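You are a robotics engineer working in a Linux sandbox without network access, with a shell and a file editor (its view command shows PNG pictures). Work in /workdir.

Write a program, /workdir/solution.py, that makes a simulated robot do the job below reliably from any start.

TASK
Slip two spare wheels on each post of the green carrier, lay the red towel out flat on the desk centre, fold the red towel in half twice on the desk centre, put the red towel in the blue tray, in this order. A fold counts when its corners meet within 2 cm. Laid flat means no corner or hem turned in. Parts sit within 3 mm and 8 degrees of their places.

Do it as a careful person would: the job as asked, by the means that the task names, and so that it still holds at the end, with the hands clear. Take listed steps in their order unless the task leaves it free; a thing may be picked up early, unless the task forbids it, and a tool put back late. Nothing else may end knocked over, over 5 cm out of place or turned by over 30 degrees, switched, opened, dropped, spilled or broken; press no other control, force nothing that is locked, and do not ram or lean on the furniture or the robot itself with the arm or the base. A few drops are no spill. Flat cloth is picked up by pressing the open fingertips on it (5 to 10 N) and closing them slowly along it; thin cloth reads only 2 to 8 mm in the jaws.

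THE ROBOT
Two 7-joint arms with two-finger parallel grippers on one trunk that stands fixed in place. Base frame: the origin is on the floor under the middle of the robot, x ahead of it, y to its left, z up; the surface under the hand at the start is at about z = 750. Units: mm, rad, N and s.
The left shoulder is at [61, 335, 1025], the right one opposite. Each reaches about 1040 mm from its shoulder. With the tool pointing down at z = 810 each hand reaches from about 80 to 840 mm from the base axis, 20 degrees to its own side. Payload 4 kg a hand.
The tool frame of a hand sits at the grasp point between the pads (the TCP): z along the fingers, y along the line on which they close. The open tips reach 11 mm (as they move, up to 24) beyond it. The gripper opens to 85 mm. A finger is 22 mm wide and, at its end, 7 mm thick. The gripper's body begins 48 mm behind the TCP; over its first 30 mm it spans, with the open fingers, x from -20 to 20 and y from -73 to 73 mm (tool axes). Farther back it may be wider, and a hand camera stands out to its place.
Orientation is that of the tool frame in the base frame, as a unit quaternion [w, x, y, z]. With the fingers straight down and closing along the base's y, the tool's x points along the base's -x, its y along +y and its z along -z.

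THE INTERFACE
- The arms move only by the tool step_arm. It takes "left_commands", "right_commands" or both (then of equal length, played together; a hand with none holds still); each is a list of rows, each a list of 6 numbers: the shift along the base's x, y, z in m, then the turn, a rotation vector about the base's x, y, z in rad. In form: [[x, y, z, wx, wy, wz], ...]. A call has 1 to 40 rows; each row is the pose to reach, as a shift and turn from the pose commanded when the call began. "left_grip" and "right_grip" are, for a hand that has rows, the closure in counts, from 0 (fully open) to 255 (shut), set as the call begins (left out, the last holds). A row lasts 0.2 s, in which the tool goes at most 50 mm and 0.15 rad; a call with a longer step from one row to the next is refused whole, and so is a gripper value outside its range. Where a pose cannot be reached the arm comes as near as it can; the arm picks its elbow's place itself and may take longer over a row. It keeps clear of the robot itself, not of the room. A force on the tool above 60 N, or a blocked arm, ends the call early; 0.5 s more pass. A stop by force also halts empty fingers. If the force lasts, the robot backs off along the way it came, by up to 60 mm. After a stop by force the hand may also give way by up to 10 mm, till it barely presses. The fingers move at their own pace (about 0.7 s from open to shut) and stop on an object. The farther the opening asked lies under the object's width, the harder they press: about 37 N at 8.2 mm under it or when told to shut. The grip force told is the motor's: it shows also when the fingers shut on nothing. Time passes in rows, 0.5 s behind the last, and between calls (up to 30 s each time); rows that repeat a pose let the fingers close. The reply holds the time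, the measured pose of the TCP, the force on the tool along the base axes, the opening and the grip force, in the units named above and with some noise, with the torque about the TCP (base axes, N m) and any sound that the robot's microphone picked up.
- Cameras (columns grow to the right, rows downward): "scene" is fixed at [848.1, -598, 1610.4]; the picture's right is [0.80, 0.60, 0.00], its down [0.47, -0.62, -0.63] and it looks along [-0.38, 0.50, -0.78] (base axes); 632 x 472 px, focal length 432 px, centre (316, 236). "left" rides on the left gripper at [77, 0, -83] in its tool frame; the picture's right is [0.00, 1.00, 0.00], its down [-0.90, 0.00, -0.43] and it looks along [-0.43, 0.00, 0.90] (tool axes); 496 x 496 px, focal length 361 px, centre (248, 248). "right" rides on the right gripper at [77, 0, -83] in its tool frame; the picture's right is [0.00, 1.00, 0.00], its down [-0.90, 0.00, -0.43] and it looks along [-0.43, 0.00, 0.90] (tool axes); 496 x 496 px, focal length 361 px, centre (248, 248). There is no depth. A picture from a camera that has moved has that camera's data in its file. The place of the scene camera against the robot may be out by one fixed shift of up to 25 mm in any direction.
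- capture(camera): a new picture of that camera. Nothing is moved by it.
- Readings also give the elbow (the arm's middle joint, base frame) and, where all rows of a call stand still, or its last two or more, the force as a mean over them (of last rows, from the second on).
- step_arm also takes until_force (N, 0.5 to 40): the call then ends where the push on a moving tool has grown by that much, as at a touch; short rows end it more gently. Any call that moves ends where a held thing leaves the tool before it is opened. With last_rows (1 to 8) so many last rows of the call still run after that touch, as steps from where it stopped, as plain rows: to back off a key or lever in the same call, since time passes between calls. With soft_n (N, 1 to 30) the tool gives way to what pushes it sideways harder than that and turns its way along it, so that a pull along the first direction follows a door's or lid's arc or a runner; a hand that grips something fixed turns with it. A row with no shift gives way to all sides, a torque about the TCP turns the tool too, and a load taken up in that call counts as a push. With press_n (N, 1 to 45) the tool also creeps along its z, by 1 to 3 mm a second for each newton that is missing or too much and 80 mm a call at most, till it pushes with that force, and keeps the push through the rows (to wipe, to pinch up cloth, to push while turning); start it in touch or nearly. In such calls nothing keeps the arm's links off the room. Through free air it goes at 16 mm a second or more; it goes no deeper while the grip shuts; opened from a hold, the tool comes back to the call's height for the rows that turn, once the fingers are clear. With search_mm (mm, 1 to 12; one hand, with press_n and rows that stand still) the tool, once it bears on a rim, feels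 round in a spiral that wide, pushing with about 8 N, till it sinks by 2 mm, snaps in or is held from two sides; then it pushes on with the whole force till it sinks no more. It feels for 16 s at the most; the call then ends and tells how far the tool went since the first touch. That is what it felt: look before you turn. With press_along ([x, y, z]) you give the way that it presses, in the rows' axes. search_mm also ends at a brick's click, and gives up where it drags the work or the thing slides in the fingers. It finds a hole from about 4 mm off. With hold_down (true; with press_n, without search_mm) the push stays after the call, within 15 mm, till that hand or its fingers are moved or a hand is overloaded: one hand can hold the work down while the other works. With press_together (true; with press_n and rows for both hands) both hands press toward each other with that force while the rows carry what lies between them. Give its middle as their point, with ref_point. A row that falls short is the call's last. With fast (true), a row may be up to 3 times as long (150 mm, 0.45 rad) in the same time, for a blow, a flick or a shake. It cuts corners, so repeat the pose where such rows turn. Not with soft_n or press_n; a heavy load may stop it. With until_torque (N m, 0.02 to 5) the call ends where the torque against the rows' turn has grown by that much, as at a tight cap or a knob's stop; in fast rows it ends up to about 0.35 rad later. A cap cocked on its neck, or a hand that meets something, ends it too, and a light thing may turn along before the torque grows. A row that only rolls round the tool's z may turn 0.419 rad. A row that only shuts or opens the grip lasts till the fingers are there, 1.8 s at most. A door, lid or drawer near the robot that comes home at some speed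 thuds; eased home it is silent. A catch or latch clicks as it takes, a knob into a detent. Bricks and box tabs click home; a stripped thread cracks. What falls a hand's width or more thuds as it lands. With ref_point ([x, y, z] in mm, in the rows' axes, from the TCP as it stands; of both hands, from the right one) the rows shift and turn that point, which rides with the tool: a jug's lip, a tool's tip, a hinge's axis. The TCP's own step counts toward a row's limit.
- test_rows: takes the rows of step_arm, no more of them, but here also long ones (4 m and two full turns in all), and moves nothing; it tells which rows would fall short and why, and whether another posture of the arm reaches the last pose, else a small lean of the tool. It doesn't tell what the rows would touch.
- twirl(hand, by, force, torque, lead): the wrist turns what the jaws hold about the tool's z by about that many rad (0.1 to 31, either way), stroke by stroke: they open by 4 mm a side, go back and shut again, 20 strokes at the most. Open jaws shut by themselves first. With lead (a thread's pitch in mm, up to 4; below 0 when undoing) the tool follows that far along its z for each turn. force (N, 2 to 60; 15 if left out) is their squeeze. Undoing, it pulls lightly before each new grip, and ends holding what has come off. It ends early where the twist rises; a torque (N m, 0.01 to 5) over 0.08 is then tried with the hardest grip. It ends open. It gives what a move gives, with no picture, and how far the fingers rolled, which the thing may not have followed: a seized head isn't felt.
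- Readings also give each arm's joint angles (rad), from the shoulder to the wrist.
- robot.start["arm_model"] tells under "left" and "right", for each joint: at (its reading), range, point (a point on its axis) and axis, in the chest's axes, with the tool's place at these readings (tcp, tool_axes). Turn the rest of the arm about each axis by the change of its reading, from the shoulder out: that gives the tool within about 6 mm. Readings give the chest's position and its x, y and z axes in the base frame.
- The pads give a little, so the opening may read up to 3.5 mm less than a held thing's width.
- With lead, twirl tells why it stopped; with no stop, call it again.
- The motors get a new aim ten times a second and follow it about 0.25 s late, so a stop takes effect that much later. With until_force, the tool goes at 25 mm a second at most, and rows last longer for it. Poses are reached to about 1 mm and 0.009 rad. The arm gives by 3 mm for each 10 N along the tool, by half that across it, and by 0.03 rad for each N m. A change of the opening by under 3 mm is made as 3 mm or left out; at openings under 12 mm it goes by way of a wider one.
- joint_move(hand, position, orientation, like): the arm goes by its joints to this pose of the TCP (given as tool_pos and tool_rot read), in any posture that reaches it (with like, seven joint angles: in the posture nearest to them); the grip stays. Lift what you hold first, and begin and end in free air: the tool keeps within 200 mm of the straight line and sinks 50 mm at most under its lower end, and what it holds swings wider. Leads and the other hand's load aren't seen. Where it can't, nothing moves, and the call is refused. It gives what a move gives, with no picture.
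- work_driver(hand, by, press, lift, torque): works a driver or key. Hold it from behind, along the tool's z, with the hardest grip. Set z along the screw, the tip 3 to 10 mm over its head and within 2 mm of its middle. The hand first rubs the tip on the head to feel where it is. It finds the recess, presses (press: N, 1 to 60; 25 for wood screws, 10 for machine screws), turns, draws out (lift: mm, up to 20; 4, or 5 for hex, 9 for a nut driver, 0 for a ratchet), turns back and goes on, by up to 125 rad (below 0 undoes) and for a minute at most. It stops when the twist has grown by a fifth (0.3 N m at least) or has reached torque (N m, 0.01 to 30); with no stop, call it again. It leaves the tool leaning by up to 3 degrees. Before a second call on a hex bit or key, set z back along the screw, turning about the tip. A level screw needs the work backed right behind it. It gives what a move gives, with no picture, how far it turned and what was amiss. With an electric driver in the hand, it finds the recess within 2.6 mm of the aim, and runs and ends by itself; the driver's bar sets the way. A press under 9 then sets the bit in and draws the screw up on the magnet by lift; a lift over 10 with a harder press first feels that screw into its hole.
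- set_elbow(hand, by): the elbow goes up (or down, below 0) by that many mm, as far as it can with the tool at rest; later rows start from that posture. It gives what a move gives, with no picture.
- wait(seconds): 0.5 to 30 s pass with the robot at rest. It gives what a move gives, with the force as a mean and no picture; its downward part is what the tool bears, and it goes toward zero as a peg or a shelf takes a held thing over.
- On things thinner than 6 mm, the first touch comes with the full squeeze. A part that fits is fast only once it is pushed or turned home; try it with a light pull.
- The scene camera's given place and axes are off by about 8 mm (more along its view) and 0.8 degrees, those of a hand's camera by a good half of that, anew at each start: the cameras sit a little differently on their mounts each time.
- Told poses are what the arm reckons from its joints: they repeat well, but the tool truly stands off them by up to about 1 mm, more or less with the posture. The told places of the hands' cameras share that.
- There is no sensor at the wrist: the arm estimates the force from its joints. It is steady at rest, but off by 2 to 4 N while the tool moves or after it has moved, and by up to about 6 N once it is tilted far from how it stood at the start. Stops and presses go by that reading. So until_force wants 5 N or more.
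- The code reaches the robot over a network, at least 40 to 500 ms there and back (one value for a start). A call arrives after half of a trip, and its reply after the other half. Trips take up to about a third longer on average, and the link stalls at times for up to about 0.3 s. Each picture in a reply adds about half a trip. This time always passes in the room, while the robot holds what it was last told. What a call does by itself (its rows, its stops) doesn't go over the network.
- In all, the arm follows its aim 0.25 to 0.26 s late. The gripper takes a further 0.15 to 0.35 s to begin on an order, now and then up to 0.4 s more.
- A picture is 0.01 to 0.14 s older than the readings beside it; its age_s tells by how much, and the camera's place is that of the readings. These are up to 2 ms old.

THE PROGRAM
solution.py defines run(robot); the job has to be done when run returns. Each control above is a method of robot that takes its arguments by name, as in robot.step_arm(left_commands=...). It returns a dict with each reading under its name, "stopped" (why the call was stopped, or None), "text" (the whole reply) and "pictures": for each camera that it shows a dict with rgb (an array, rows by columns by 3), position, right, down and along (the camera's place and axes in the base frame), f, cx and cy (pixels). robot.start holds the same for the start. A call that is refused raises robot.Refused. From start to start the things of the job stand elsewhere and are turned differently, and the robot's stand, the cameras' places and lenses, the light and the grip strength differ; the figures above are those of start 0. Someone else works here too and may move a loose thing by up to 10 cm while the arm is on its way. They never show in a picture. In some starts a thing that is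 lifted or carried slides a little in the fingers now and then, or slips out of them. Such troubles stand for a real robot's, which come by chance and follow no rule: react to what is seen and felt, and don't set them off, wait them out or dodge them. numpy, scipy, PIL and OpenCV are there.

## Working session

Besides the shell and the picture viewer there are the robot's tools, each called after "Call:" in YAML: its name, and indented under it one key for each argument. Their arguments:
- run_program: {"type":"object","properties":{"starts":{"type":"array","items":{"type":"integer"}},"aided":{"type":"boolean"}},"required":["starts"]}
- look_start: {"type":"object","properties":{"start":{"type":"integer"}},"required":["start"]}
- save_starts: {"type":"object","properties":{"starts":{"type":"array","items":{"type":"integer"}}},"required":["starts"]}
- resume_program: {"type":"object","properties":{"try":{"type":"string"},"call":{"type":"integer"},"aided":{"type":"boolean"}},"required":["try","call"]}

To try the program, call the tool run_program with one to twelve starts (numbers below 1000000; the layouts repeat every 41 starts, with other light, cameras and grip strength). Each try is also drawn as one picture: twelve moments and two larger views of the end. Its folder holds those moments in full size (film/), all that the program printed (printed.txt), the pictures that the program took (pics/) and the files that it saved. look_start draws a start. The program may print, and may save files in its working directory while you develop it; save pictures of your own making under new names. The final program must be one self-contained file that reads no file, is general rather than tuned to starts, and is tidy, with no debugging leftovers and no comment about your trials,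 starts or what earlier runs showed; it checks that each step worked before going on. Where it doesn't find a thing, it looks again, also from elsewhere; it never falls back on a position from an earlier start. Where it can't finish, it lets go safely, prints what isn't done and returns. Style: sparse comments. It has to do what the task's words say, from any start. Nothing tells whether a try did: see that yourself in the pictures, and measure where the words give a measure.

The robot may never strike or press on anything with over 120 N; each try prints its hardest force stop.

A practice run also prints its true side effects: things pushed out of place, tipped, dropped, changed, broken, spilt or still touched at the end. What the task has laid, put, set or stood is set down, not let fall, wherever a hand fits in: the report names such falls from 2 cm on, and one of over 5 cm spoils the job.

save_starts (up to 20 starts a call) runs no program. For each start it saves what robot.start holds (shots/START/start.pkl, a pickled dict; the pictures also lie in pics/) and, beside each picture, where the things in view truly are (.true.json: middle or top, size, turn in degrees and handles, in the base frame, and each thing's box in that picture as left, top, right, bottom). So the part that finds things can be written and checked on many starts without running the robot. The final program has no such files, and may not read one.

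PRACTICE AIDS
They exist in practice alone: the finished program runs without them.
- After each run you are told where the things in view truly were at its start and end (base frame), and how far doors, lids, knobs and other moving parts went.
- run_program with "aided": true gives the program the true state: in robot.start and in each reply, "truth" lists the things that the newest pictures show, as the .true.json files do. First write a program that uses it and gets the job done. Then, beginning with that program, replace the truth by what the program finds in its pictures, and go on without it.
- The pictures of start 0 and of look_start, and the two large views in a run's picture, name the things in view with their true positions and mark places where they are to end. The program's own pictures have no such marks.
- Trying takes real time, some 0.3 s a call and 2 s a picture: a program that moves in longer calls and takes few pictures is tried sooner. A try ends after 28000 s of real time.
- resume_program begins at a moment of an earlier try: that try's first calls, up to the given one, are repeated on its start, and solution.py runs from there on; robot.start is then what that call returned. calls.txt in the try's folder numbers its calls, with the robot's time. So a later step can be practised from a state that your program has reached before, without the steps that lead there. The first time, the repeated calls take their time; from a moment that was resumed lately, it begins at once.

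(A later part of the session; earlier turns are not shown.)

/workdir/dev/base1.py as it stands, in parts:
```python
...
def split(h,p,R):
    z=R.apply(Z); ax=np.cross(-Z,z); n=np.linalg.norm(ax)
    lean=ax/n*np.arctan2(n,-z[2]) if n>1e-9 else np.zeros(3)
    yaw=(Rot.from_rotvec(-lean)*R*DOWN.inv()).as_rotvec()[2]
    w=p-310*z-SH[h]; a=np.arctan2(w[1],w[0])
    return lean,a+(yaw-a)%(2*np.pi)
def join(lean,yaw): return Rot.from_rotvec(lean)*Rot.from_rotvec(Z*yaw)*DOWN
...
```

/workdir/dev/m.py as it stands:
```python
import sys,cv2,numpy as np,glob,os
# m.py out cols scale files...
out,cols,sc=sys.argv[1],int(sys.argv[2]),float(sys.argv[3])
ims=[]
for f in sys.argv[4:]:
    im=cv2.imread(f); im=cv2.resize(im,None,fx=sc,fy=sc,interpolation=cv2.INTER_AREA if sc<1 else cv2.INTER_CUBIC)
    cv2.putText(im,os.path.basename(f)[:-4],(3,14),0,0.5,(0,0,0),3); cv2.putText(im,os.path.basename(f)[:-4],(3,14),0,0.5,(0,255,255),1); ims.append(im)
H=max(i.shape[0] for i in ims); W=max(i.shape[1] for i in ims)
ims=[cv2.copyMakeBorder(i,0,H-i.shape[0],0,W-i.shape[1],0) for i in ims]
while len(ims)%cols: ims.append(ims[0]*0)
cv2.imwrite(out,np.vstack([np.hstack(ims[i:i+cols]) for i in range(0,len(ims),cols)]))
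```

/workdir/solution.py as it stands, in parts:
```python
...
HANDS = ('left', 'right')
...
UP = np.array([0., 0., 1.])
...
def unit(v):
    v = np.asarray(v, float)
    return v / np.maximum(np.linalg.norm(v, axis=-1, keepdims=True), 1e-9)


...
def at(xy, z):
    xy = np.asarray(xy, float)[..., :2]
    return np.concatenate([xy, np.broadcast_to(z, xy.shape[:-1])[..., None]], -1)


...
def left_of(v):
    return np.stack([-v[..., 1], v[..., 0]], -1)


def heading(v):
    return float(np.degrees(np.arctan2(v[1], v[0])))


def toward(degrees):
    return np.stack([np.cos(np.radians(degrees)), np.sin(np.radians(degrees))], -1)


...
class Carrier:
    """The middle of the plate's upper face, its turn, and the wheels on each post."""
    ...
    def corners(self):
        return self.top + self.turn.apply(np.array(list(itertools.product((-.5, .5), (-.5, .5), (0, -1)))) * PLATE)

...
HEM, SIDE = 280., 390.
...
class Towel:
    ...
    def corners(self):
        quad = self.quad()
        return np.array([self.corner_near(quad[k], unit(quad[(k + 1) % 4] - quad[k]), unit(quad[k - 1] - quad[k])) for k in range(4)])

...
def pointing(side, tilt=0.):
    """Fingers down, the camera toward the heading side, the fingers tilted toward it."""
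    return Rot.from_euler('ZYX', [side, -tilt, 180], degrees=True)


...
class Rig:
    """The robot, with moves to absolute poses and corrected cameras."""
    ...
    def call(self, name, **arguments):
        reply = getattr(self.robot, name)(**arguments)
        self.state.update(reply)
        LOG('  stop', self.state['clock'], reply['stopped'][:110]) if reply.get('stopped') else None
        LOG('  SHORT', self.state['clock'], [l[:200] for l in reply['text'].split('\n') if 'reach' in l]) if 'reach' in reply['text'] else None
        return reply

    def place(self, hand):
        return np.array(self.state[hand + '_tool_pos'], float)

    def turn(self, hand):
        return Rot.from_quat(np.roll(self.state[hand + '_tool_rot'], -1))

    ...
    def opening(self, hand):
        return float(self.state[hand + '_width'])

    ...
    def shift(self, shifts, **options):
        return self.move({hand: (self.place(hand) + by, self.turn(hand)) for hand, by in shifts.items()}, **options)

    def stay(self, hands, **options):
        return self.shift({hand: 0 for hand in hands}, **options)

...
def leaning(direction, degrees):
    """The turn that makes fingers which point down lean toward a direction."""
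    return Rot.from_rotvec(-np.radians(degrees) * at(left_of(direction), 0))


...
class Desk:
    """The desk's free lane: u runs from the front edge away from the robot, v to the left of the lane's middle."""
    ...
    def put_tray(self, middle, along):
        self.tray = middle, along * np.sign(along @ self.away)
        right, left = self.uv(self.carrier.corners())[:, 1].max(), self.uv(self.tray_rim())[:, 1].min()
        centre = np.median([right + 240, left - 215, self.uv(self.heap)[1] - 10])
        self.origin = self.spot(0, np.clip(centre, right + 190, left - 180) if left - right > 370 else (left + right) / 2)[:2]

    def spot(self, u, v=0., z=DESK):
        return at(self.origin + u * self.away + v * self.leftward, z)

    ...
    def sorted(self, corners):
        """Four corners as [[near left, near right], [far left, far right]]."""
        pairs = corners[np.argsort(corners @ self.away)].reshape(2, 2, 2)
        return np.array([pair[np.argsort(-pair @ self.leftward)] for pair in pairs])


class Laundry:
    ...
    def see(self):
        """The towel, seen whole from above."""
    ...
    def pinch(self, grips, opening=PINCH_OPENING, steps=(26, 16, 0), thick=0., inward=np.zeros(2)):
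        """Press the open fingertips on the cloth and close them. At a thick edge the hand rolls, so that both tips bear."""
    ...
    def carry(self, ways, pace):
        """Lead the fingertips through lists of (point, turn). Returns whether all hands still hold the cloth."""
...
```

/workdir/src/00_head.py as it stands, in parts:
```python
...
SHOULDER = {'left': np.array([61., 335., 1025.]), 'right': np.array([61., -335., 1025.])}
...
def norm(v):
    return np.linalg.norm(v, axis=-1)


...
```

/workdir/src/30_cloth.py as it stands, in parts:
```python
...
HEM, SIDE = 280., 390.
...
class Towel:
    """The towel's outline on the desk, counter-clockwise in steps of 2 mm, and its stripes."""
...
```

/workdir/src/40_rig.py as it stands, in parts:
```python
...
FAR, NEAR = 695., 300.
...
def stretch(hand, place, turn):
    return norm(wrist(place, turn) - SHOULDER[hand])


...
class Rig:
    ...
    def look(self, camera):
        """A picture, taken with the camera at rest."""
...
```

View /workdir/v/a.png

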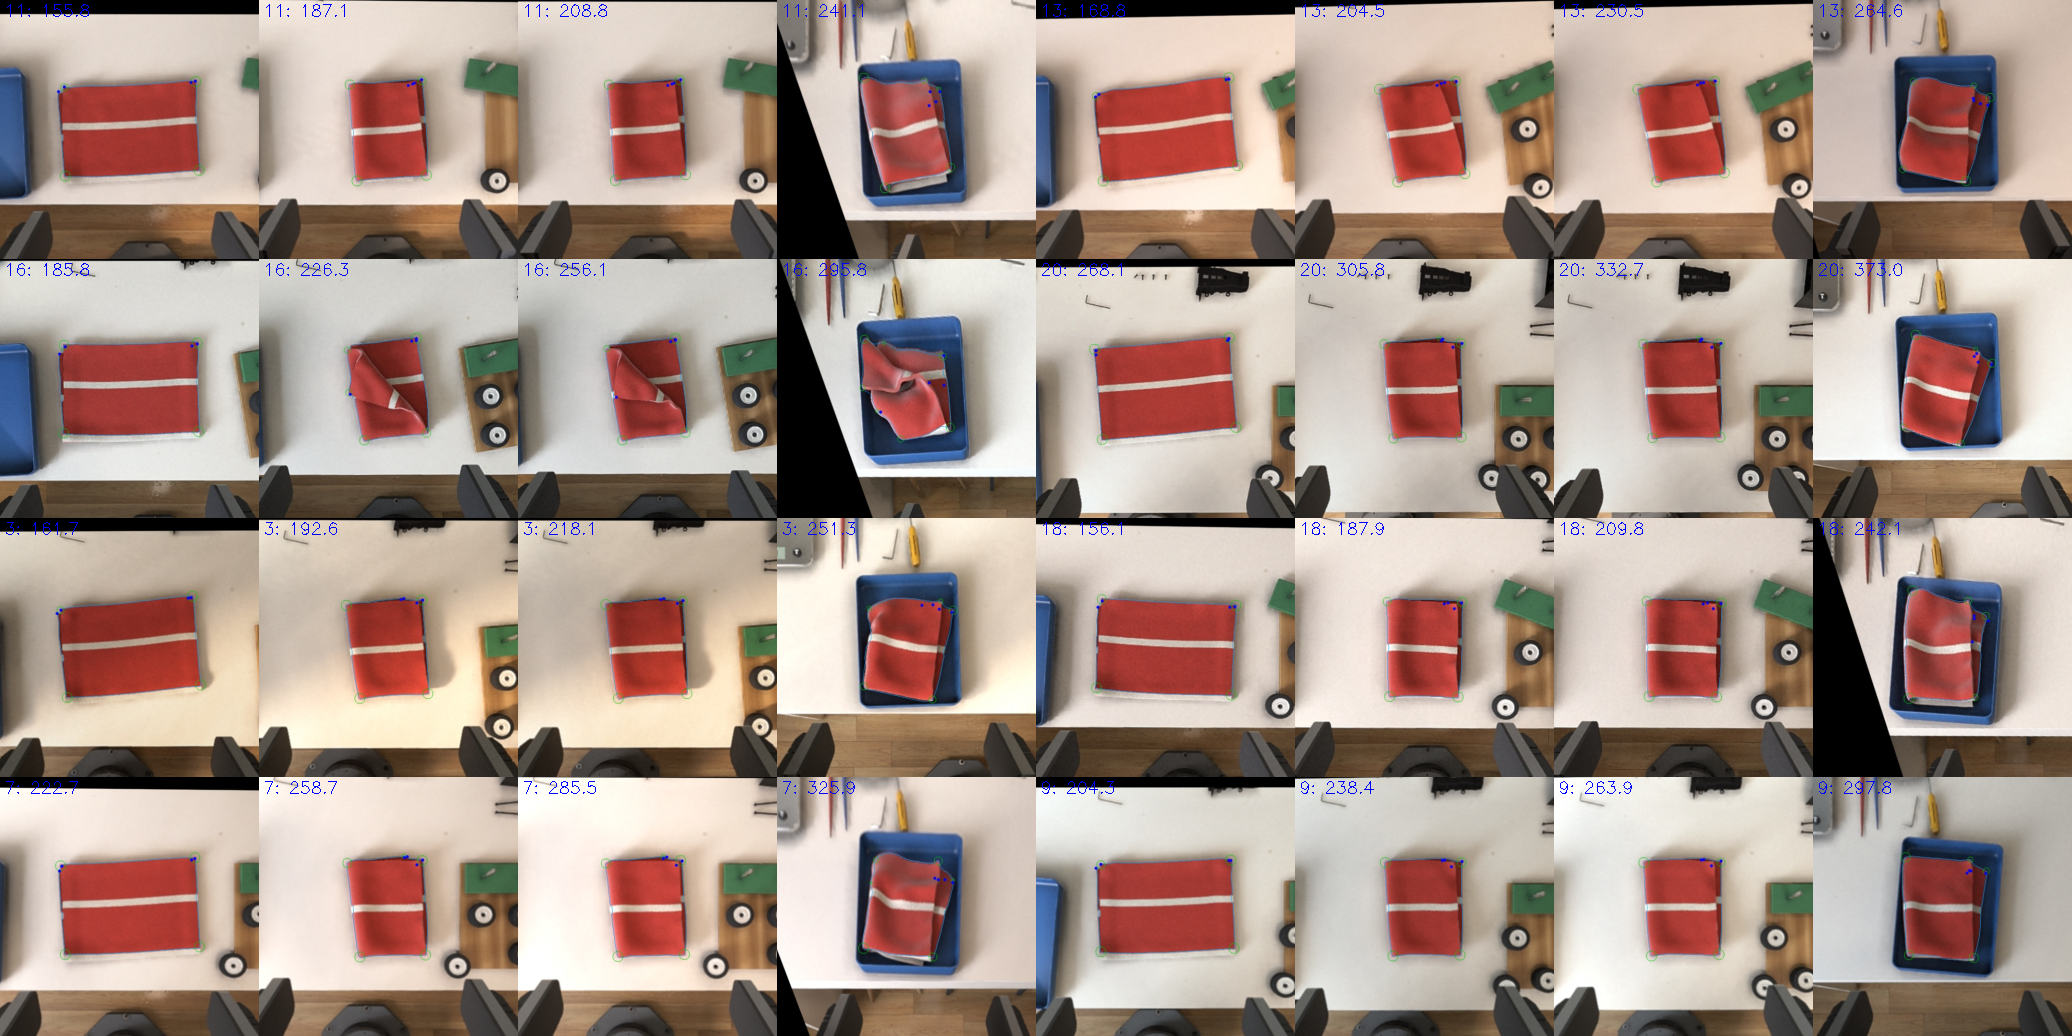

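```bash
cd /workdir && cat > dev/f2.py <<'E'
import sys,re,ast,numpy as np
np.set_printoptions(precision=0,suppress=True,linewidth=220)
run=sys.argv[1]
num=lambda l:[float(x) for x in re.findall(r'-?\d+\.?\d*',l)]
for s in sys.argv[2:]:
    L=open(f'/workdir/runs/{run}_start{s}/log.txt').read().split('\n')
    ev=[];last=None
    for l in L:
        if l.startswith('  look'):
            t=ast.literal_eval(l[l.index('['):])
            if t: last=np.array(t[0][0])
        else: ev.append((l,last))
    g=lambda k:[e for e in ev if e[0].startswith(k)]
    F1=g('first_fold')[-1][1]
    # order: bottom-left, bottom-right, top-right, top-left
    flat=[e for e in ev if e[0].startswith('placed')][-1][1]
    o=np.argsort(flat[:,0]); n,f=o[:2],o[2:]; f=f[np.argsort(-flat[f,1])]; n=n[np.argsort(flat[n,1])]; o=np.r_[f,n]
    F1=F1[o]; ac=(F1[0]-F1[1])[:2]; ac/=np.linalg.norm(ac); al=np.array([ac[1],-ac[0]]); M=np.array([al,ac]).T
    uv=lambda p:(np.asarray(p)[...,:2]-F1[1,:2])@M
    print('==',s,'flat far',uv(flat[o][:2]).ravel())
    l,C=g('fold1 seen')[-1]; print(' f1 guess',uv(np.reshape(num(g('fold1 guess')[-1][0])[1:],(2,2))).ravel(),'seen',uv(np.reshape(num(l)[1:],(2,2))).ravel(),'true',uv(C[o][:2]).ravel(),'end',uv(F1).ravel())
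    i=[k for k,e in enumerate(ev) if e[0].startswith('fold2 guess')][-2]
    p=[e for e in ev[:i] if e[0].startswith('pinch ')][-1][0]; v=np.reshape(num(p),(2,6)); k=v[:,0].argmax()
    print(' pinch aim',uv(v[k,:2]),'tips',uv(v[k,2:4]),v[k,4],'jaw',v[k,5],'other',v[1-k,5])
    for l,C in g('fold2 seen')[-2:]:
        v=num(l)[1:]; T=np.reshape(v[2:],(2,3)); T=T[T[:,0].argmax()]
        print(' seen',uv(v[:2]),'tips',uv(T),'true',uv(C[o]).ravel(),C[o][:,2])
    E=g('second_fold')[-1][1][o]; print(' end',uv(E).ravel(),E[:,2],' rel tips',(uv(E)-uv(T)).ravel())
E
python dev/f2.py 028 11 13 16 20 3 18 7 9; ls runs/028_start3/pics | tail -22
```

```text
== 11 flat far [170. 265. 158.  -9.]
 f1 guess [ -8. 275. -15.   0.] seen [ -8. 274. -19.   1.] true [ -6. 273. -20.  -2.] end [  0. 277.   0.   0.   2.  -9.   9. 264.]
 pinch aim [ -1. 261.] tips [  0. 258.] 758.19 jaw 6.4 other 13.2
 seen [ 6. -3.] tips [-2. 97.] true [-12.  99.  -4.  10.  -2.   1.   4.  98.] [852. 756. 761. 860.]
 seen [2. 1.] tips [-2. 21.] true [-14.  22.  -4.  11.  -2.   2.   3.  21.] [787. 752. 755. 795.]
 end [ -0.  -2.  -4.  11.  -2.   2.   6. -17.] [772. 753. 758. 758.]  rel tips [  2. -23.  -2. -10.   0. -19.   8. -39.]
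== 13 flat far [171. 246. 149. -22.]
 f1 guess [ -1. 265. -24.  -4.] seen [ -7. 274. -17.   2.] true [ -5. 272. -19.   1.] end [  0. 274.   0.   0.   0.  -6.   4. 267.]
 pinch aim [ -3. 260.] tips [ -1. 256.] 759.98 jaw 5.6 other 10.8
 seen [4. 3.] tips [ -1. 102.] true [ -1. 101.   3.  15.   3.   9.  -1. 101.] [841. 753. 762. 855.]
 seen [4. 3.] tips [-4. 27.] true [-4. 27.  2. 16.  2. 10. -4. 26.] [774. 753. 759. 787.]
 end [ -2.  30.   1.  20.   2.  13.   1. -11.] [771. 753. 758. 759.]  rel tips [  2.   3.   4.  -6.   5. -14.   4. -38.]
== 16 flat far [158. 265. 149.  -4.]
 f1 guess [-13. 272. -20.   3.] seen [ -4. 271. -16.   3.] true [-12. 275. -21.  -1.] end [ -0. 277.   0.   0.   3. -11.  14. 264.]
 pinch aim [ 11. 257.] tips [ 13. 255.] 758.74 jaw 4.4 other 12.8
 seen [ 6. -4.] tips [ 5. 94.] true [-103.  178.   -6.   10.   -3.   -1.    3.   95.] [753. 754. 759. 852.]
 seen [ 6. -4.] tips [-2. 21.] true [-104.  145.   -1.   12.    3.    1.   -5.   21.] [767. 753. 757. 788.]
 end [-104.  146.   -1.   11.    3.    1.   -1.    1.] [767. 753. 758. 768.]  rel tips [-102.  124.    1.  -10.    5.  -21.    1.  -20.]
== 20 flat far [ 70. 263.  62.  -9.]
 f1 guess [-12. 268. -22.  -4.] seen [ -7. 279. -15.   3.] true [-12. 276. -16.  -0.] end [ -0. 276.   0.   0.   4.  -3.   9. 275.]
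 pinch aim [  6. 262.] tips [  7. 258.] 757.57 jaw 8.0 other 8.8
 seen [-0. 10.] tips [  2. 103.] true [ -7. 104.  -0.  16.   4.  14.   5. 104.] [840. 753. 763. 845.]
 seen [-0. 10.] tips [-7. 34.] true [-16.  36.  -0.  18.   4.  16.  -4.  35.] [774. 752. 757. 780.]
 end [-15.  -3.   0.  19.   4.  16. -10. -23.] [778. 753. 759. 755.]  rel tips [ -9. -37.   7. -15.  11. -18.  -3. -57.]
== 3 flat far [127. 262. 109.  -8.]
 f1 guess [ -7. 267. -25.  -1.] seen [ -7. 266. -17.   2.] true [ -6. 274. -19.  -1.] end [ -0. 275.   0.   0.   0.  -6.   6. 266.]
 pinch aim [  1. 255.] tips [  2. 251.] 757.02 jaw 7.6 other 10.3
 seen [-2.  1.] tips [-2. 97.] true [ -3. 100.   2.  15.   1.   8.   3.  98.] [841. 753. 765. 851.]
 seen [-2.  1.] tips [-8. 25.] true [-10.  29.   2.  18.   2.  12.  -3.  27.] [775. 752. 758. 785.]
 end [ -7. -10.   4.  22.   5.  16.  -3. -23.] [776. 753. 758. 756.]  rel tips [  1. -35.  12.  -3.  13.  -9.   6. -48.]
== 18 flat far [161. 272. 158.   0.]
 f1 guess [-10. 279. -13.   3.] seen [ -2. 274. -15.  -0.] true [ -8. 274. -19.  -1.] end [  0. 275.   0.   0.   1. -10.  13. 266.]
 pinch aim [ 10. 256.] tips [ 10. 251.] 758.76 jaw 7.3 other 12.0
 seen [19. 12.] tips [ 3. 94.] true [-11.  95.  10.  26.  12.  17.   2.  96.] [840. 755. 760. 869.]
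 seen [22. 20.] tips [13. 37.] true [-1. 39. 10. 29. 11. 20. 12. 36.] [775. 752. 759. 804.]
 end [ -2.   5.   8.  26.  10.  18.  10. -10.] [781. 753. 757. 758.]  rel tips [-15. -32.  -5. -11.  -3. -19.  -3. -47.]
== 7 flat far [162. 265. 155.  -7.]
 f1 guess [-12. 274. -16.  -3.] seen [ -8. 279. -16.  -0.] true [-11. 276. -19.  -0.] end [  0. 276.   0.   0.   2.  -7.  10. 270.]
 pinch aim [  5. 259.] tips [  7. 256.] 759.93 jaw 5.3 other 12.3
 seen [6. 8.] tips [ 1. 99.] true [-11. 100.   6.  19.   8.  11.   1. 101.] [839. 756. 762. 869.]
 seen [6. 8.] tips [-2. 33.] true [-13.  33.   7.  23.   8.  17.  -1.  32.] [774. 752. 759. 803.]
 end [-10.  -0.   7.  24.   9.  18.  -1. -13.] [780. 753. 758. 754.]  rel tips [ -8. -33.   9.  -8.  11. -14.   1. -46.]
== 9 flat far [117. 249.  90. -23.]
 f1 guess [ -8. 259. -35. -10.] seen [ -8. 267. -18.   3.] true [ -6. 276. -20.   0.] end [  0. 277.   0.   0.  -0.  -4.   7. 267.]
 pinch aim [  0. 257.] tips [  1. 256.] 758.21 jaw 7.6 other 11.8
 seen [5. 8.] tips [ -1. 100.] true [ -5. 101.   6.  17.   7.  13.  -7. 103.] [838. 753. 758. 869.]
 seen [5. 8.] tips [-2. 32.] true [-6. 33.  6. 17.  7. 12. -8. 32.] [773. 752. 756. 804.]
 end [ -8.   1.   6.  20.   7.  15.   2. -21.] [783. 753. 758. 753.]  rel tips [ -6. -30.   8. -12.   9. -17.   4. -53.]
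056_right.json
056_right.png
079_right.json
079_right.png
081_right.json
081_right.png
094_left.json
094_left.png
095_right.json
095_right.png
101_right.json
101_right.png
114_right.json
114_right.png
116_right.json
116_right.png
121_right.json
121_right.png
137_right.json
137_right.png
155_right.json
155_right.png
```

```bash
cd /workdir && grep "^calib\|^carrier\|^survey\|^tray" runs/028_start3/log.txt; sed -n 60,84p runs/028_start3/calls.txt | cut -c1-110; ls runs/028_start3/plan*; sed -n '/^class Carrier/,/def counted/p' src/20_parts.py
```

```text
calibrated right 7 [ 0.21 -0.93 -1.38] [-0.37 -0.29 -0.11]
carrier ((0, 0), ([ 632.26, -436.13,  766.01]), ([ 0.01, -0.  ,  1.  ]), 94.25) [ 631.6  -436.81  764.  ]
survey None True [582.31 -63.37]
survey (([407.93, -68.67]), ([1., 0.])) True [582.31 -63.37]
tray (([550.09, 271.42]), ([1.  , 0.03])) desk 0.07 [612.93 -73.33 750.  ]
60 128.9 s capture
61 130.5 s step_arm
62 130.6 s capture
63 135.3 s step_arm
64 137.6 s step_arm
65 140.2 s step_arm
66 142.0 s step_arm
67 143.7 s step_arm
68 145.8 s step_arm
69 147.5 s step_arm
70 148.5 s step_arm
71 152.3 s step_arm
72 152.4 s capture
73 152.8 s capture
74 154.8 s step_arm
75 156.0 s step_arm
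76 157.6 s step_arm
77 161.7 s step_arm
78 161.8 s capture
79 165.5 s step_arm
80 166.9 s step_arm
81 168.7 s step_arm
82 170.5 s step_arm
83 172.2 s step_arm
84 173.4 s step_arm
runs/028_start3/plan_00502.jpg
runs/028_start3/plan_00887.jpg
runs/028_start3/plan_01305.jpg
runs/028_start3/plan_01617.jpg
runs/028_start3/plan_01926.jpg
runs/028_start3/plan_02181.jpg
runs/028_start3/plan_02513.jpg
class Carrier:
    """The middle of the plate's upper face, its turn, and the wheels on each post."""

    def __init__(self, top, turn, load=(0, 0)):
        self.top, self.turn, self.load = np.array(top, float), turn, tuple(load)
        self.along, self.across, self.axis = turn.as_matrix().T

    def on_post(self, post, height):
        return self.top + self.along * POST_OUT * (2 * post - 1) + self.axis * height

    def upper_wheel(self, post):
        return Wheel(self.on_post(post, self.load[post] * WHEEL_HIGH + LIP), self.axis)

    def corners(self):
        return self.top + self.turn.apply(np.array(list(itertools.product((-.5, .5), (-.5, .5), (0, -1)))) * PLATE)

    def moved(self, x):
        return Carrier(self.top + x[:3], Rot.from_rotvec(x[3:] / 50) * self.turn, self.load)

    def plate_pixels(self, view, green, span):
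        corners = view.project(self.corners())
        ring = cv2.convexHull(corners.astype(np.float32), returnPoints=False)[:, 0]
        edges = []
        for i, j in zip(ring, np.roll(ring, -1)):
            if i // 2 != j // 2:
                guess = corners[i] + np.linspace(.05, .95, 24)[:, None] * (corners[j] - corners[i])
                outward = np.tile(-left_of(unit(corners[j] - corners[i])), (len(guess), 1))
                found = find_edges(green[1], guess, outward, max(2., view.size_of(span, self.top)))[0]
                good = view.inside(found) & (sample(green[0], found - 3 * outward) > .08) & (sample(green[0], found + 3 * outward) < .03)
                for post in np.flatnonzero(self.load):
                    wheel = self.upper_wheel(post)
                    for rim in (wheel.top, wheel.middle, self.on_post(post, 0)):
                        good &= norm(found - view.project(rim)) > view.size_of(TYRE + 2, rim)
                edges += [(i, j, *p) for p in found[good]]
        return np.array(edges).reshape(-1, 4)

    def plate_misses(self, view, edges):
        corners = view.project(self.corners())
        a, b = corners[edges[:, 0].astype(int)], corners[edges[:, 1].astype(int)]
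        return cross2(unit(b - a), edges[:, 2:] - a)

    def tip_circle(self, view, post):
        ball = self.on_post(post, BALL)
        middle = view.project(ball)
        return middle, view.size_of(POST, ball), toward(heading(middle - view.project(self.on_post(post, 0))) + np.linspace(-105, 105, 21))

    def tip_pixels(self, view, green, post, span):
        middle, radius, outward = self.tip_circle(view, post)
        found = find_edges(-green[1], middle + radius * outward, outward, max(1.5, radius * min(span, 2) / POST))[0]
        return found[view.inside(found) & (sample(green[0], found + 3 * outward) > .08)]

    def tip_misses(self, view, post, pixels):
        middle, radius, _ = self.tip_circle(view, post)
        return norm(pixels - middle) - radius

    def tip_contrast(self, view, green, post):
        middle, radius, outward = self.tip_circle(view, post)
        return (sample(green[0], middle + 1.35 * radius * outward) - sample(green[0], middle + .65 * radius * outward)).mean()

    def leaned(self, views, greens):
        """This carrier with the lean that puts the tips of its bare posts where the views show them."""
        leans = [Carrier(self.top, Rot.from_rotvec([a, b, 0]) * swing(self.axis, UP) * self.turn, self.load)
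                 for a in np.arange(-.16, .17, .02) for b in np.arange(-.16, .17, .02)]
        return max(leans, key=lambda c: sum(c.tip_contrast(v, g, p) for v, g in zip(views, greens) for p in (0, 1) if not c.load[p]))

    def evidence(self, views, greens, span, posts):
        """Functions that tell, in pixels, how far a carrier is from the edges seen near this one's."""
        terms = []
        for view, green in zip(views, greens):
            terms.append(partial(Carrier.plate_misses, view=view, edges=self.plate_pixels(view, green, span)))
            for post in posts:
                if self.load[post]:
                    terms.append(partial(Carrier.wheel_misses, view=view, post=post, pixels=self.upper_wheel(post).rim_pixels(view, span)))
                else:
                    terms.append(partial(Carrier.tip_misses, view=view, post=post, pixels=self.tip_pixels(view, green, post, span)))
        return terms

    def wheel_misses(self, view, post, pixels):
        return .6 * self.upper_wheel(post).rim_misses(view, pixels)

    def refined(self, views):
        """The carrier near this one that the views show, or None."""
        carrier, greens = self, [greenness(v) for v in views]
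        for span, posts in ((9., ()), (4., ()), (5., (0, 1)), (2.5, (0, 1)), (1.2, (0, 1))):
            if span == 5. and not all(self.load):
                carrier = carrier.leaned(views, greens)
            terms, stiff = carrier.evidence(views, greens, span, posts), np.array([0, 0, 1, 5, 5, 0]) * (not posts) + .1
            fit = least_squares(lambda x: np.concatenate([t(carrier.moved(x)) for t in terms] + [x * stiff]),
                                np.zeros(6), loss='soft_l1', f_scale=span / 3)
            carrier = carrier.moved(fit.x)
        hits = np.array([(abs(t(carrier)) < 1.2).sum() for t in terms]).reshape(-1, 3).sum(0)
        return carrier if hits[0] > 20 and hits[1:].min() > 10 and abs(carrier.top[2] - DESK - 12) < 9 else None

    def counted(self, view):
```

```bash
cd /workdir && P=runs/028_start3/pics; python dev/m.py v/b.png 4 1 $P/094_left.png $P/095_right.png $P/114_right.png $P/116_right.png
```

```text
(no output)
```

View /workdir/v/b.png

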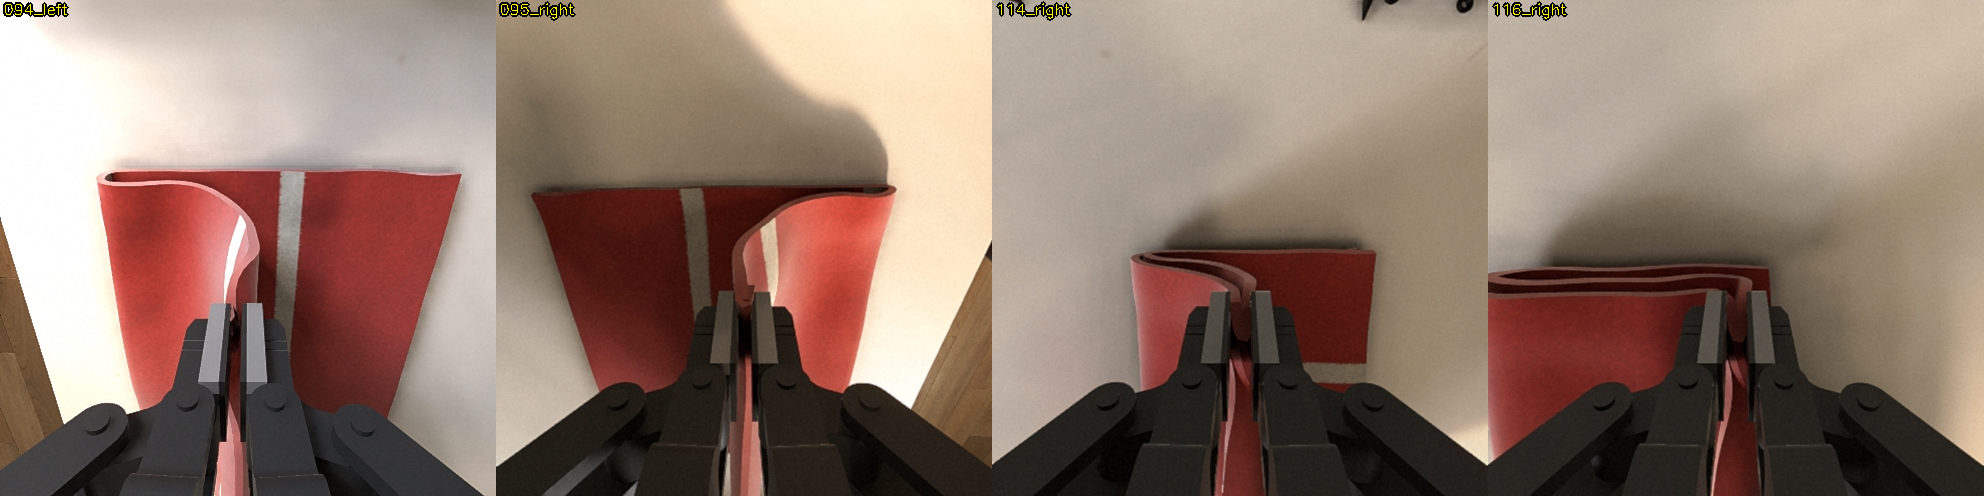

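```bash
cd /workdir && cat > dev/mk.py <<'E'
"usage: mk.py RUN START BODY -> solution.py that goes on from a resumed state"
import sys,re,glob,numpy as np
run,s,body=sys.argv[1:4]
L=open(f'/workdir/runs/{run}_start{s}/log.txt').read().split('\n')
num=lambda l:[float(x) for x in re.findall(r'-?\d+\.?\d*',l)]
g=lambda k:[num(l) for l in L if l.startswith(k)]
E={h:([0]*7 if not g('calibrated '+h) else g('calibrated '+h)[-1])[1:] for h in ('left','right')}
sv=g('survey')[-1]; tr=g('tray')[0]; ca=g('carrier')[-1]
src=''.join(open(f).read() for f in sorted(glob.glob('/workdir/src/[0-8]*.py')))
src+=f'''

def resumed(robot):
    rig = Rig(robot)
    for h, e in {E}.items():
        rig.errors[h] = np.append(e[:3], np.radians(e[3:6]))
    carrier = Carrier({ca[2:5]}, Rot.from_euler('z', {ca[8]}, degrees=True))
    L = Laundry(rig, carrier)
    L.desk = Desk(np.array({sv[:2]}), toward({tr[4]}), carrier, np.array({sv[4:6]}))
    L.desk.put_tray(np.array({tr[:2]}), unit({tr[2:4]}))
    L.middle = L.desk.spot(205)[:2]
    return rig, L


def T(rig, tag='', cam='scene'):
    rig.call('capture', camera=cam)
    for t in rig.state['truth']:
        if t['name'] == 'red towel':
            C = np.array(t['own_corners'])
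            print(tag, C.astype(int).tolist(), t['top_z'], *[(h[0], np.round(rig.place(h) + rig.turn(h).apply(24 * UP)).astype(int).tolist(), rig.opening(h), rig.state[h + '_ft_force'][2]) for h in HANDS if rig.place(h)[2] < 960])
            return C

'''+open(f'/workdir/dev/{body}.py').read()
open('/workdir/solution.py','w').write(src)
E
cat > dev/x1.py <<'E'
def run(robot):
    rig, self = resumed(robot)
    towel = self.see()
    C = T(rig, 'flat', 'right')
    near, far = self.desk.sorted(towel.corners())
    print(near, far)
    along = unit((far - near).mean(0))
    across, inward = left_of(along), np.array([[-1], [1]]) * left_of(along)
    turns = [pointing(heading(-way)) for way in inward]
    points = near + 14 * along + 16 * inward
    self.pinch(dict(zip(HANDS, zip(points, turns))))
    T(rig, 'pinched')
    pull = np.clip(norm(far.mean(0)) - 710, 20, 155)
    start, far = points - pull * along, far - (pull + 20) * along
    def go(stage):
        end = far.mean(0) - 37 * along - 10 * across + np.outer([1, -1], unit(far[0] - far[1])) * (norm(points[0] - points[1]) / 2 + 1)
        self.carry({hand: [(at(start[k] + part * (end[k] - start[k]), z), leaning(inward[k], 5) * turns[k]) for part, z in stage]
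                    for k, hand in enumerate(HANDS)}, 28)
        return T(rig, str(stage))
    for st in ((0, 786), (.225, 876), (.5, 900), (.7, 866)):
        C = go([st])
    far = self.desk.sorted(np.array(sorted(C, key=lambda c: c[2]))[[0, 1, 0, 1], :2] - [[0, 0], [0, 0], [300, 0], [300, 0]])[1]
    print('far', far)
    for st in ((.8, 835), (.9, 803), (.96, 784), (1, 770)):
        go([st])
    rig.stay(HANDS, grip=16); T(rig, 'open 16')
    rig.stay(HANDS, grip=26); T(rig, 'open 26')
    for z in (10, 10, 20, 60):
        rig.shift({h: z * UP for h in HANDS}, pace=20); T(rig, 'up')
    self.middle = far.mean(0) - SIDE / 4 * along
    self.see(); T(rig, 'end', 'right')
E
python dev/mk.py 028 3 x1
```

```text
(no output)
```

Call:
resume_program:
  try: "028_start3"
  call: 62
  aided: true

```text
start 3: the program ran to its end; ended at 172 s after 45 calls; force stops 0; side effects: none; picture: runs/029_start3/film.png
truly, at the start (base frame, mm): green wheel carrier middle [633.0, -436.0, 789.0], turned -86.0 degrees; white-rimmed spare wheel middle [459.0, -388.0, 768.0], turned -167.0 degrees; white-rimmed spare wheel middle [483.0, -488.0, 768.0], turned -86.0 degrees; white-rimmed spare wheel middle [555.0, -399.0, 768.0], turned -86.0 degrees; white-rimmed spare wheel middle [561.0, -483.0, 768.0], turned -86.0 degrees; red towel middle [568.0, -65.0, 768.0], its own corners [[556.0, -33.0, 753.0], [453.0, -97.0, 756.0], [670.0, -159.0, 753.0], [598.0, 80.0, 753.0]], 32% lying open; desk centre top [615.0, -90.0, 750.0], turned -90.0 degrees; pit tray top [550.0, 272.0, 754.0], turned -88.0 degrees; small plywood board middle [558.0, -441.0, 753.0], turned -86.0 degrees; blue tray middle [550.0, 272.0, 765.0], turned -88.0 degrees; 2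 mm black hex key middle [850.0, 25.0, 751.0], turned -102.0 degrees; wheel nut middle [715.0, -515.0, 780.0], turned -70.0 degrees
truly, at the end (base frame, mm): green wheel carrier middle [633.0, -436.0, 789.0], turned -86.0 degrees; white-rimmed spare wheel middle [459.0, -388.0, 768.0], turned -167.0 degrees; white-rimmed spare wheel middle [483.0, -488.0, 768.0], turned -86.0 degrees; white-rimmed spare wheel middle [555.0, -399.0, 768.0], turned -86.0 degrees; white-rimmed spare wheel middle [561.0, -483.0, 768.0], turned -86.0 degrees; red towel middle [598.0, -91.0, 756.0], its own corners [[682.0, 56.0, 753.0], [705.0, -217.0, 755.0], [698.0, -226.0, 766.0], [681.0, 47.0, 760.0]], 52% lying open; desk centre top [615.0, -90.0, 750.0], turned -90.0 degrees; pit tray top [550.0, 272.0, 754.0], turned -88.0 degrees; instruction sheet middle [535.0, 650.0, 750.0], its own corners [[423.0, 712.0, 750.0], [438.0, 565.0, 750.0], [647.0, 587.0, 750.0], [632.0, 734.0, 750.0]], 100% lying open; blue tray middle [550.0, 272.0, 765.0], turned -88.0 degrees
truly, parts that move: tester switch slides from 0 (shut) to 10 (open) mm: 0 at the start, 0 to 0 on the way, 0 at the end; right suspension arm turns from 0 (shut) to 22 (open) degrees: -0 at the start, -0 to -0 on the way, -0 at the end
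, [423, 40, 757]] 760.0
[[ 421.79   38.23]
 [ 440.9  -237.64]] [[ 813.88   57.61]
 [ 827.03 -211.1 ]]
pinched [[798, 64, 753], [816, -210, 758], [454, -234, 775], [435, 38, 778]] 789.0 ('l', [437, 23, 774], 4.8, 2.2) ('r', [453, -221, 775], 4.3, -2.6)
[(0, 786)] [[681, 56, 753], [700, -218, 758], [340, -241, 785], [321, 32, 789]] 803.0 ('l', [323, 16, 786], 4.8, -0.3) ('r', [341, -228, 787], 4.3, -1.9)
[(0.225, 876)] [[681, 56, 753], [699, -218, 758], [410, -239, 874], [393, 35, 878]] 892.0 ('l', [395, 19, 876], 4.8, -0.1) ('r', [410, -226, 876], 4.3, -1.0)
[(0.5, 900)] [[681, 56, 753], [699, -218, 757], [499, -237, 898], [482, 37, 902]] 915.0 ('l', [483, 21, 900], 4.8, -0.2) ('r', [499, -223, 899], 4.3, -1.6)
[(0.7, 866)] [[681, 56, 753], [699, -218, 757], [561, -236, 865], [547, 38, 868]] 882.0 ('l', [548, 23, 866], 4.8, 1.4) ('r', [561, -222, 866], 4.3, -0.5)
far [[ 681.   56.]
 [ 699. -218.]]
[(0.8, 835)] [[681, 56, 753], [699, -218, 757], [597, -231, 834], [579, 43, 837]] 851.0 ('l', [580, 28, 835], 4.8, 1.2) ('r', [598, -218, 835], 4.3, -0.3)
[(0.9, 803)] [[681, 56, 753], [700, -218, 757], [629, -231, 801], [612, 43, 806]] 819.0 ('l', [613, 28, 803], 4.8, 1.1) ('r', [630, -218, 803], 4.3, -1.2)
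[(0.96, 784)] [[681, 56, 753], [700, -218, 757], [649, -230, 783], [631, 45, 786]] 800.0 ('l', [633, 29, 785], 4.3, 1.5) ('r', [649, -217, 784], 4.3, -1.0)
[(1, 770)] [[682, 56, 753], [705, -217, 757], [661, -229, 768], [643, 46, 772]] 785.0 ('l', [645, 30, 770], 4.8, 1.3) ('r', [661, -216, 770], 4.3, -0.6)
open 16 [[682, 56, 753], [705, -217, 757], [652, -223, 767], [648, 36, 791]] 791.0 ('l', [645, 30, 769], 21.6, 1.0) ('r', [661, -216, 769], 21.1, -0.1)
open 26 [[682, 56, 753], [705, -217, 757], [670, -221, 797], [654, 36, 791]] 797.0 ('l', [645, 30, 769], 29.5, 1.0) ('r', [661, -216, 769], 29.2, -0.1)
up [[682, 56, 753], [705, -217, 757], [667, -218, 791], [654, 36, 791]] 791.0 ('l', [645, 31, 779], 29.5, 1.6) ('r', [661, -216, 780], 29.2, -0.5)
up [[682, 56, 753], [705, -217, 755], [698, -226, 766], [654, 35, 791]] 791.0 ('l', [645, 30, 789], 29.5, 0.8) ('r', [660, -216, 789], 29.2, -1.6)
up [[682, 56, 753], [705, -217, 755], [698, -226, 766], [681, 47, 760]] 767.0 ('l', [645, 31, 809], 29.5, 0.8) ('r', [661, -217, 809], 29.2, -2.1)
up [[682, 56, 753], [705, -217, 755], [698, -226, 766], [681, 47, 760]] 767.0 ('l', [644, 30, 868], 29.5, 0.7) ('r', [662, -216, 870], 29.2, -2.3)
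end [[682, 56, 753], [705, -217, 755], [698, -226, 766], [681, 47, 760]] 767.0
```

```bash
cd /workdir && tail -3 runs/029_start3/calls.txt; python - <<'E'
import cv2,glob,numpy as np
ims=[]
for s in (11,13,20,3,18,7,9):
    f=sorted(glob.glob(f'runs/028_start{s}/plan_*.jpg'))[-3]
    im=cv2.imread(f)[140:400,160:380]; im=cv2.resize(im,None,fx=2,fy=2,interpolation=cv2.INTER_CUBIC); cv2.putText(im,str(s),(4,20),0,.7,(255,0,0),2); ims.append(im)
ims.append(ims[0]*0)
cv2.imwrite('v/b.png',np.vstack([np.hstack(ims[:4]),np.hstack(ims[4:])]))
E
```

```text
105 171.2 s step_arm
106 171.3 s capture
107 171.6 s capture
```

View /workdir/v/b.png

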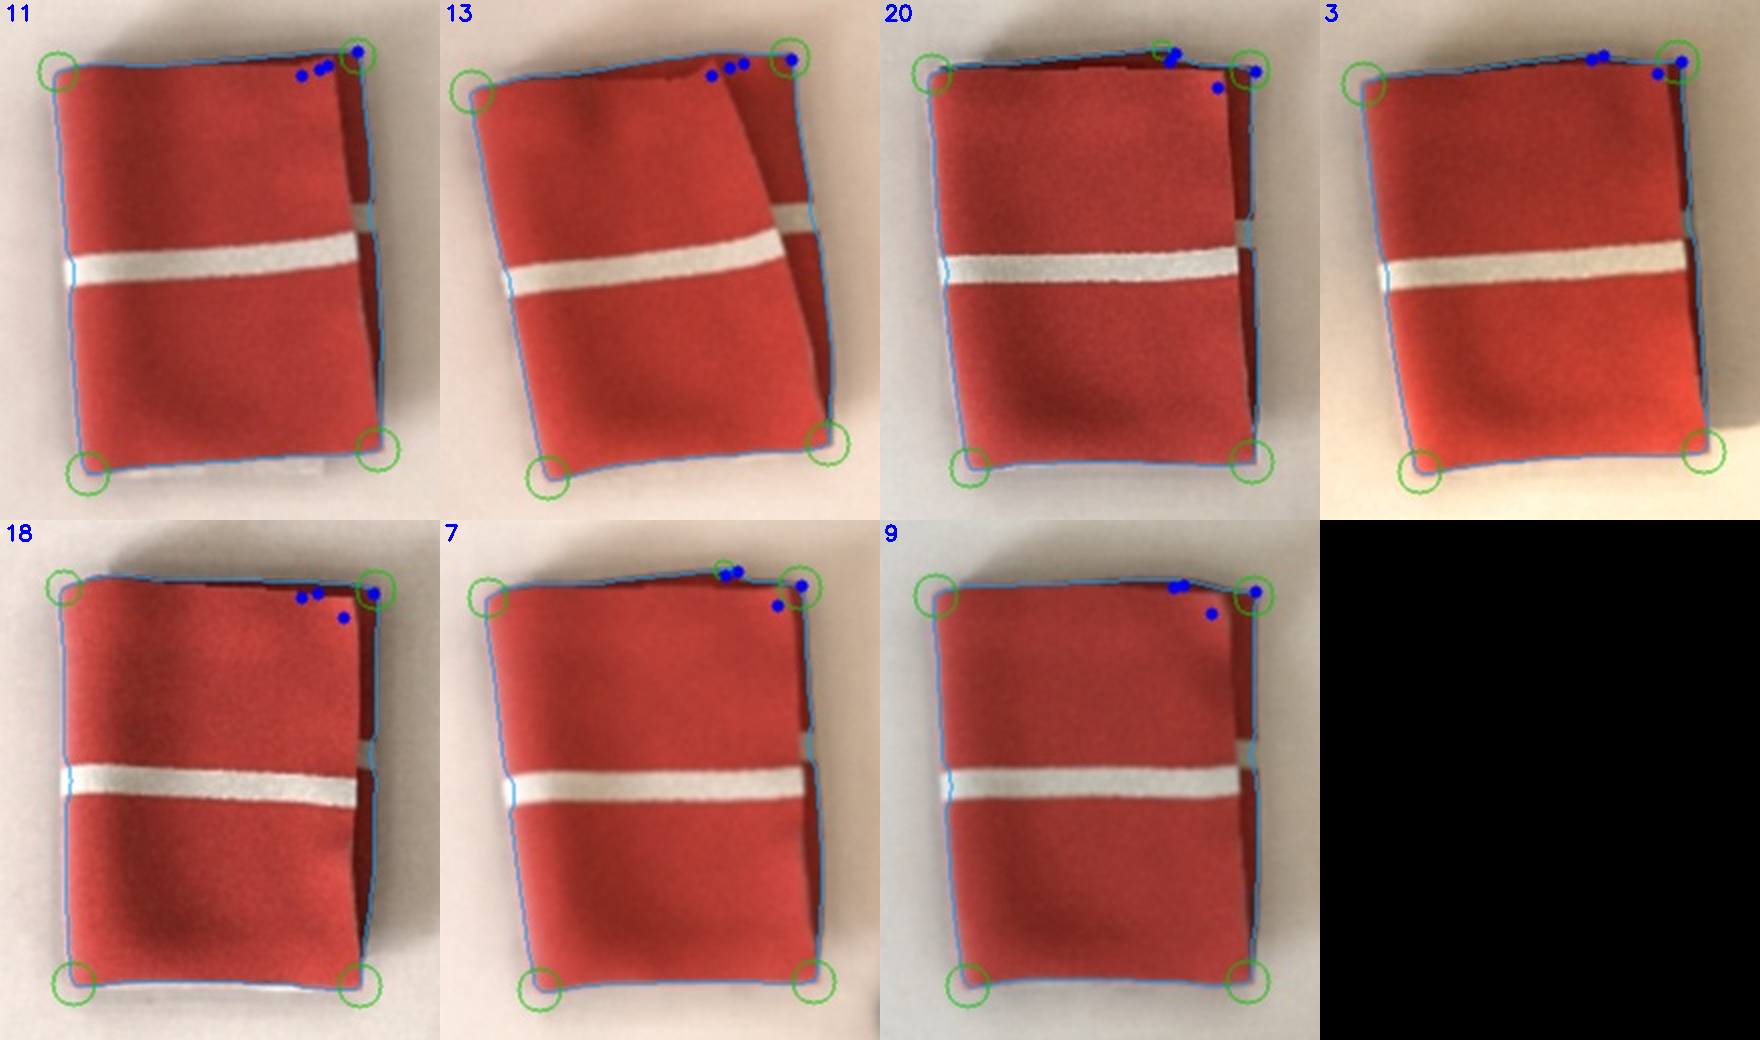

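```bash
cd /workdir && cat > dev/x2.py <<'E'
def run(robot):
    rig, self = resumed(robot)
    self.middle = np.array([598., -91])
    towel = Towel(rig.look('right'), self.middle)
    C = T(rig, 'half', 'right')
    near, far = self.desk.sorted(towel.corners())
    print(near.ravel(), far.ravel())
    along = unit((far - near).mean(0))
    outer, inner = sorted(HANDS, key=lambda hand: norm(self.middle - SHOULDER[hand][:2]))
    across, side, backs = left_of(along), heading(along), {outer: 15, inner: 165}
    tilt = next((t for t in range(16, 50, 2) if max(stretch(outer, at(p, 775), pointing(side, t)) for p in far) < FAR - 15), 50)
    turns = {outer: pointing(side, tilt), inner: pointing(side, tilt + 16)}
    starts = {hand: far[0] + back * unit(near[0] - far[0]) - 19 * across for hand, back in backs.items()}
    self.pinch({hand: (starts[hand], turns[hand]) for hand in HANDS}, 38, (30, 22, 15, 0), 6, -across)
    C = T(rig, 'pinched')
    def go(p, z):
        ends = {hand: corner + back * unit(near[1] - far[1]) + 33 * across for hand, back in backs.items()}
        self.carry({hand: [(at(starts[hand] + (ends[hand] - starts[hand]) * p, z), leaning(-across, 16 * (1 - p)) * turns[hand])] for hand in HANDS}, 20)
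        return T(rig, str((p, z)), outer)
    for st in ((.1, 800), (.3, 840), (.5, 860), (.7, 845), (.85, 815), (.95, 795), (1, 784)):
        if st[0] < .8:
            corner = C[1][:2]
        C = go(*st)
    rig.stay(HANDS, grip=28); T(rig, 'open 28', outer)
    for z in (10, 15, 20, 60):
        rig.shift({h: z * UP for h in HANDS}, pace=20); T(rig, 'up', outer)
    self.middle = self.middle - (HEM / 4 - 20) * across
    self.see(); T(rig, 'end', 'right')
E
python dev/mk.py 028 3 x2
```

```text
(no output)
```

Call:
resume_program:
  try: "029_start3"
  call: 107
  aided: true

```text
start 3: the program ran to its end; ended at 211 s after 39 calls; force stops 0; side effects: none; picture: runs/030_start3/film.png
truly, at the start (base frame, mm): green wheel carrier middle [633.0, -436.0, 789.0], turned -86.0 degrees; white-rimmed spare wheel middle [459.0, -388.0, 768.0], turned -167.0 degrees; white-rimmed spare wheel middle [483.0, -488.0, 768.0], turned -86.0 degrees; white-rimmed spare wheel middle [555.0, -399.0, 768.0], turned -86.0 degrees; white-rimmed spare wheel middle [561.0, -483.0, 768.0], turned -86.0 degrees; red towel middle [568.0, -65.0, 768.0], its own corners [[556.0, -33.0, 753.0], [453.0, -97.0, 756.0], [670.0, -159.0, 753.0], [598.0, 80.0, 753.0]], 32% lying open; desk centre top [615.0, -90.0, 750.0], turned -90.0 degrees; pit tray top [550.0, 272.0, 754.0], turned -88.0 degrees; small plywood board middle [558.0, -441.0, 753.0], turned -86.0 degrees; blue tray middle [550.0, 272.0, 765.0], turned -88.0 degrees; 2 mm black hex key middle [850.0, 25.0, 751.0], turned -102.0 degrees; wheel nut middle [715.0, -515.0, 780.0], turned -70.0 degrees
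truly, at the end (base frame, mm): green wheel carrier middle [633.0, -436.0, 789.0], turned -86.0 degrees; white-rimmed spare wheel middle [459.0, -388.0, 768.0], turned -167.0 degrees; white-rimmed spare wheel middle [483.0, -488.0, 768.0], turned -86.0 degrees; white-rimmed spare wheel middle [555.0, -399.0, 768.0], turned -86.0 degrees; white-rimmed spare wheel middle [561.0, -483.0, 768.0], turned -86.0 degrees; red towel middle [605.0, -155.0, 762.0], its own corners [[704.0, -202.0, 778.0], [705.0, -209.0, 753.0], [699.0, -218.0, 761.0], [703.0, -216.0, 777.0]], 27% lying open; desk centre top [615.0, -90.0, 750.0], turned -90.0 degrees; pit tray top [550.0, 272.0, 754.0], turned -88.0 degrees; instruction sheet middle [535.0, 650.0, 750.0], its own corners [[423.0, 712.0, 750.0], [438.0, 565.0, 750.0], [647.0, 587.0, 750.0], [632.0, 734.0, 750.0]], 100% lying open; blue tray middle [550.0, 272.0, 765.0], turned -88.0 degrees
truly, parts that move: right suspension arm turns from 0 (shut) to 22 (open) degrees: -0 at the start, -0 to -0 on the way, -0 at the end; pinion shaft turns from 0 (shut) to 360 (open) degrees: -0 at the start, -0 to -0 on the way, -0 at the end
half [[682, 56, 753], [705, -217, 755], [698, -226, 766], [681, 47, 760]] 767.0
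[ 497.5    41.68  514.85 -240.56] [ 682.58   54.    704.1  -230.49]
pinched [[685, 36, 769], [704, -204, 755], [697, -212, 766], [682, 36, 779]] 795.0 ('l', [520, 20, 781], 8.8, -0.7) ('r', [670, 30, 777], 12.0, 0.5)
(0.1, 800) [[685, 20, 792], [704, -204, 755], [697, -212, 766], [683, 19, 803]] 816.0 ('l', [520, 4, 800], 8.4, 0.8) ('r', [670, 14, 800], 12.0, -0.4)
(0.3, 840) [[689, -20, 832], [704, -204, 755], [697, -213, 766], [687, -22, 843]] 856.0 ('l', [525, -37, 839], 8.4, 0.4) ('r', [674, -28, 840], 12.0, -0.1)
(0.5, 860) [[692, -61, 852], [704, -204, 755], [697, -213, 765], [690, -64, 863]] 875.0 ('l', [529, -78, 861], 8.4, 0.3) ('r', [678, -68, 861], 12.0, -0.9)
(0.7, 845) [[696, -103, 836], [704, -204, 755], [697, -213, 765], [694, -106, 848]] 860.0 ('l', [532, -119, 844], 8.4, 0.1) ('r', [682, -111, 844], 12.0, -0.6)
(0.85, 815) [[698, -131, 806], [704, -204, 755], [697, -213, 765], [696, -135, 818]] 829.0 ('l', [534, -150, 815], 8.4, 0.5) ('r', [684, -140, 815], 12.0, 0.4)
(0.95, 795) [[701, -152, 788], [704, -204, 754], [698, -213, 764], [699, -158, 799]] 810.0 ('l', [536, -169, 795], 8.4, -0.7) ('r', [686, -162, 795], 12.0, 0.9)
(1, 784) [[701, -161, 778], [705, -209, 753], [698, -218, 763], [700, -167, 788]] 798.0 ('l', [537, -181, 784], 8.4, -0.1) ('r', [687, -172, 784], 12.0, -0.8)
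open 28 [[700, -151, 780], [705, -209, 753], [698, -218, 763], [694, -168, 801]] 802.0 ('l', [537, -180, 784], 31.2, 0.1) ('r', [687, -172, 784], 31.2, -0.9)
up [[698, -175, 795], [705, -209, 753], [698, -218, 763], [691, -182, 796]] 809.0 ('l', [537, -180, 794], 31.2, -0.4) ('r', [687, -172, 794], 31.2, -1.9)
up [[704, -202, 778], [705, -209, 753], [699, -218, 761], [703, -216, 777]] 805.0 ('l', [537, -180, 809], 31.2, 0.3) ('r', [687, -172, 809], 31.2, -1.5)
up [[704, -202, 778], [705, -209, 753], [699, -218, 761], [703, -216, 777]] 790.0 ('l', [537, -179, 828], 31.2, 0.1) ('r', [687, -173, 828], 31.2, 0.4)
up [[704, -202, 778], [705, -209, 753], [699, -218, 761], [703, -216, 777]] 790.0 ('l', [538, -180, 889], 31.2, -0.4) ('r', [688, -172, 889], 31.2, -2.2)
end [[704, -202, 778], [705, -209, 753], [699, -218, 761], [703, -216, 777]] 790.0
```

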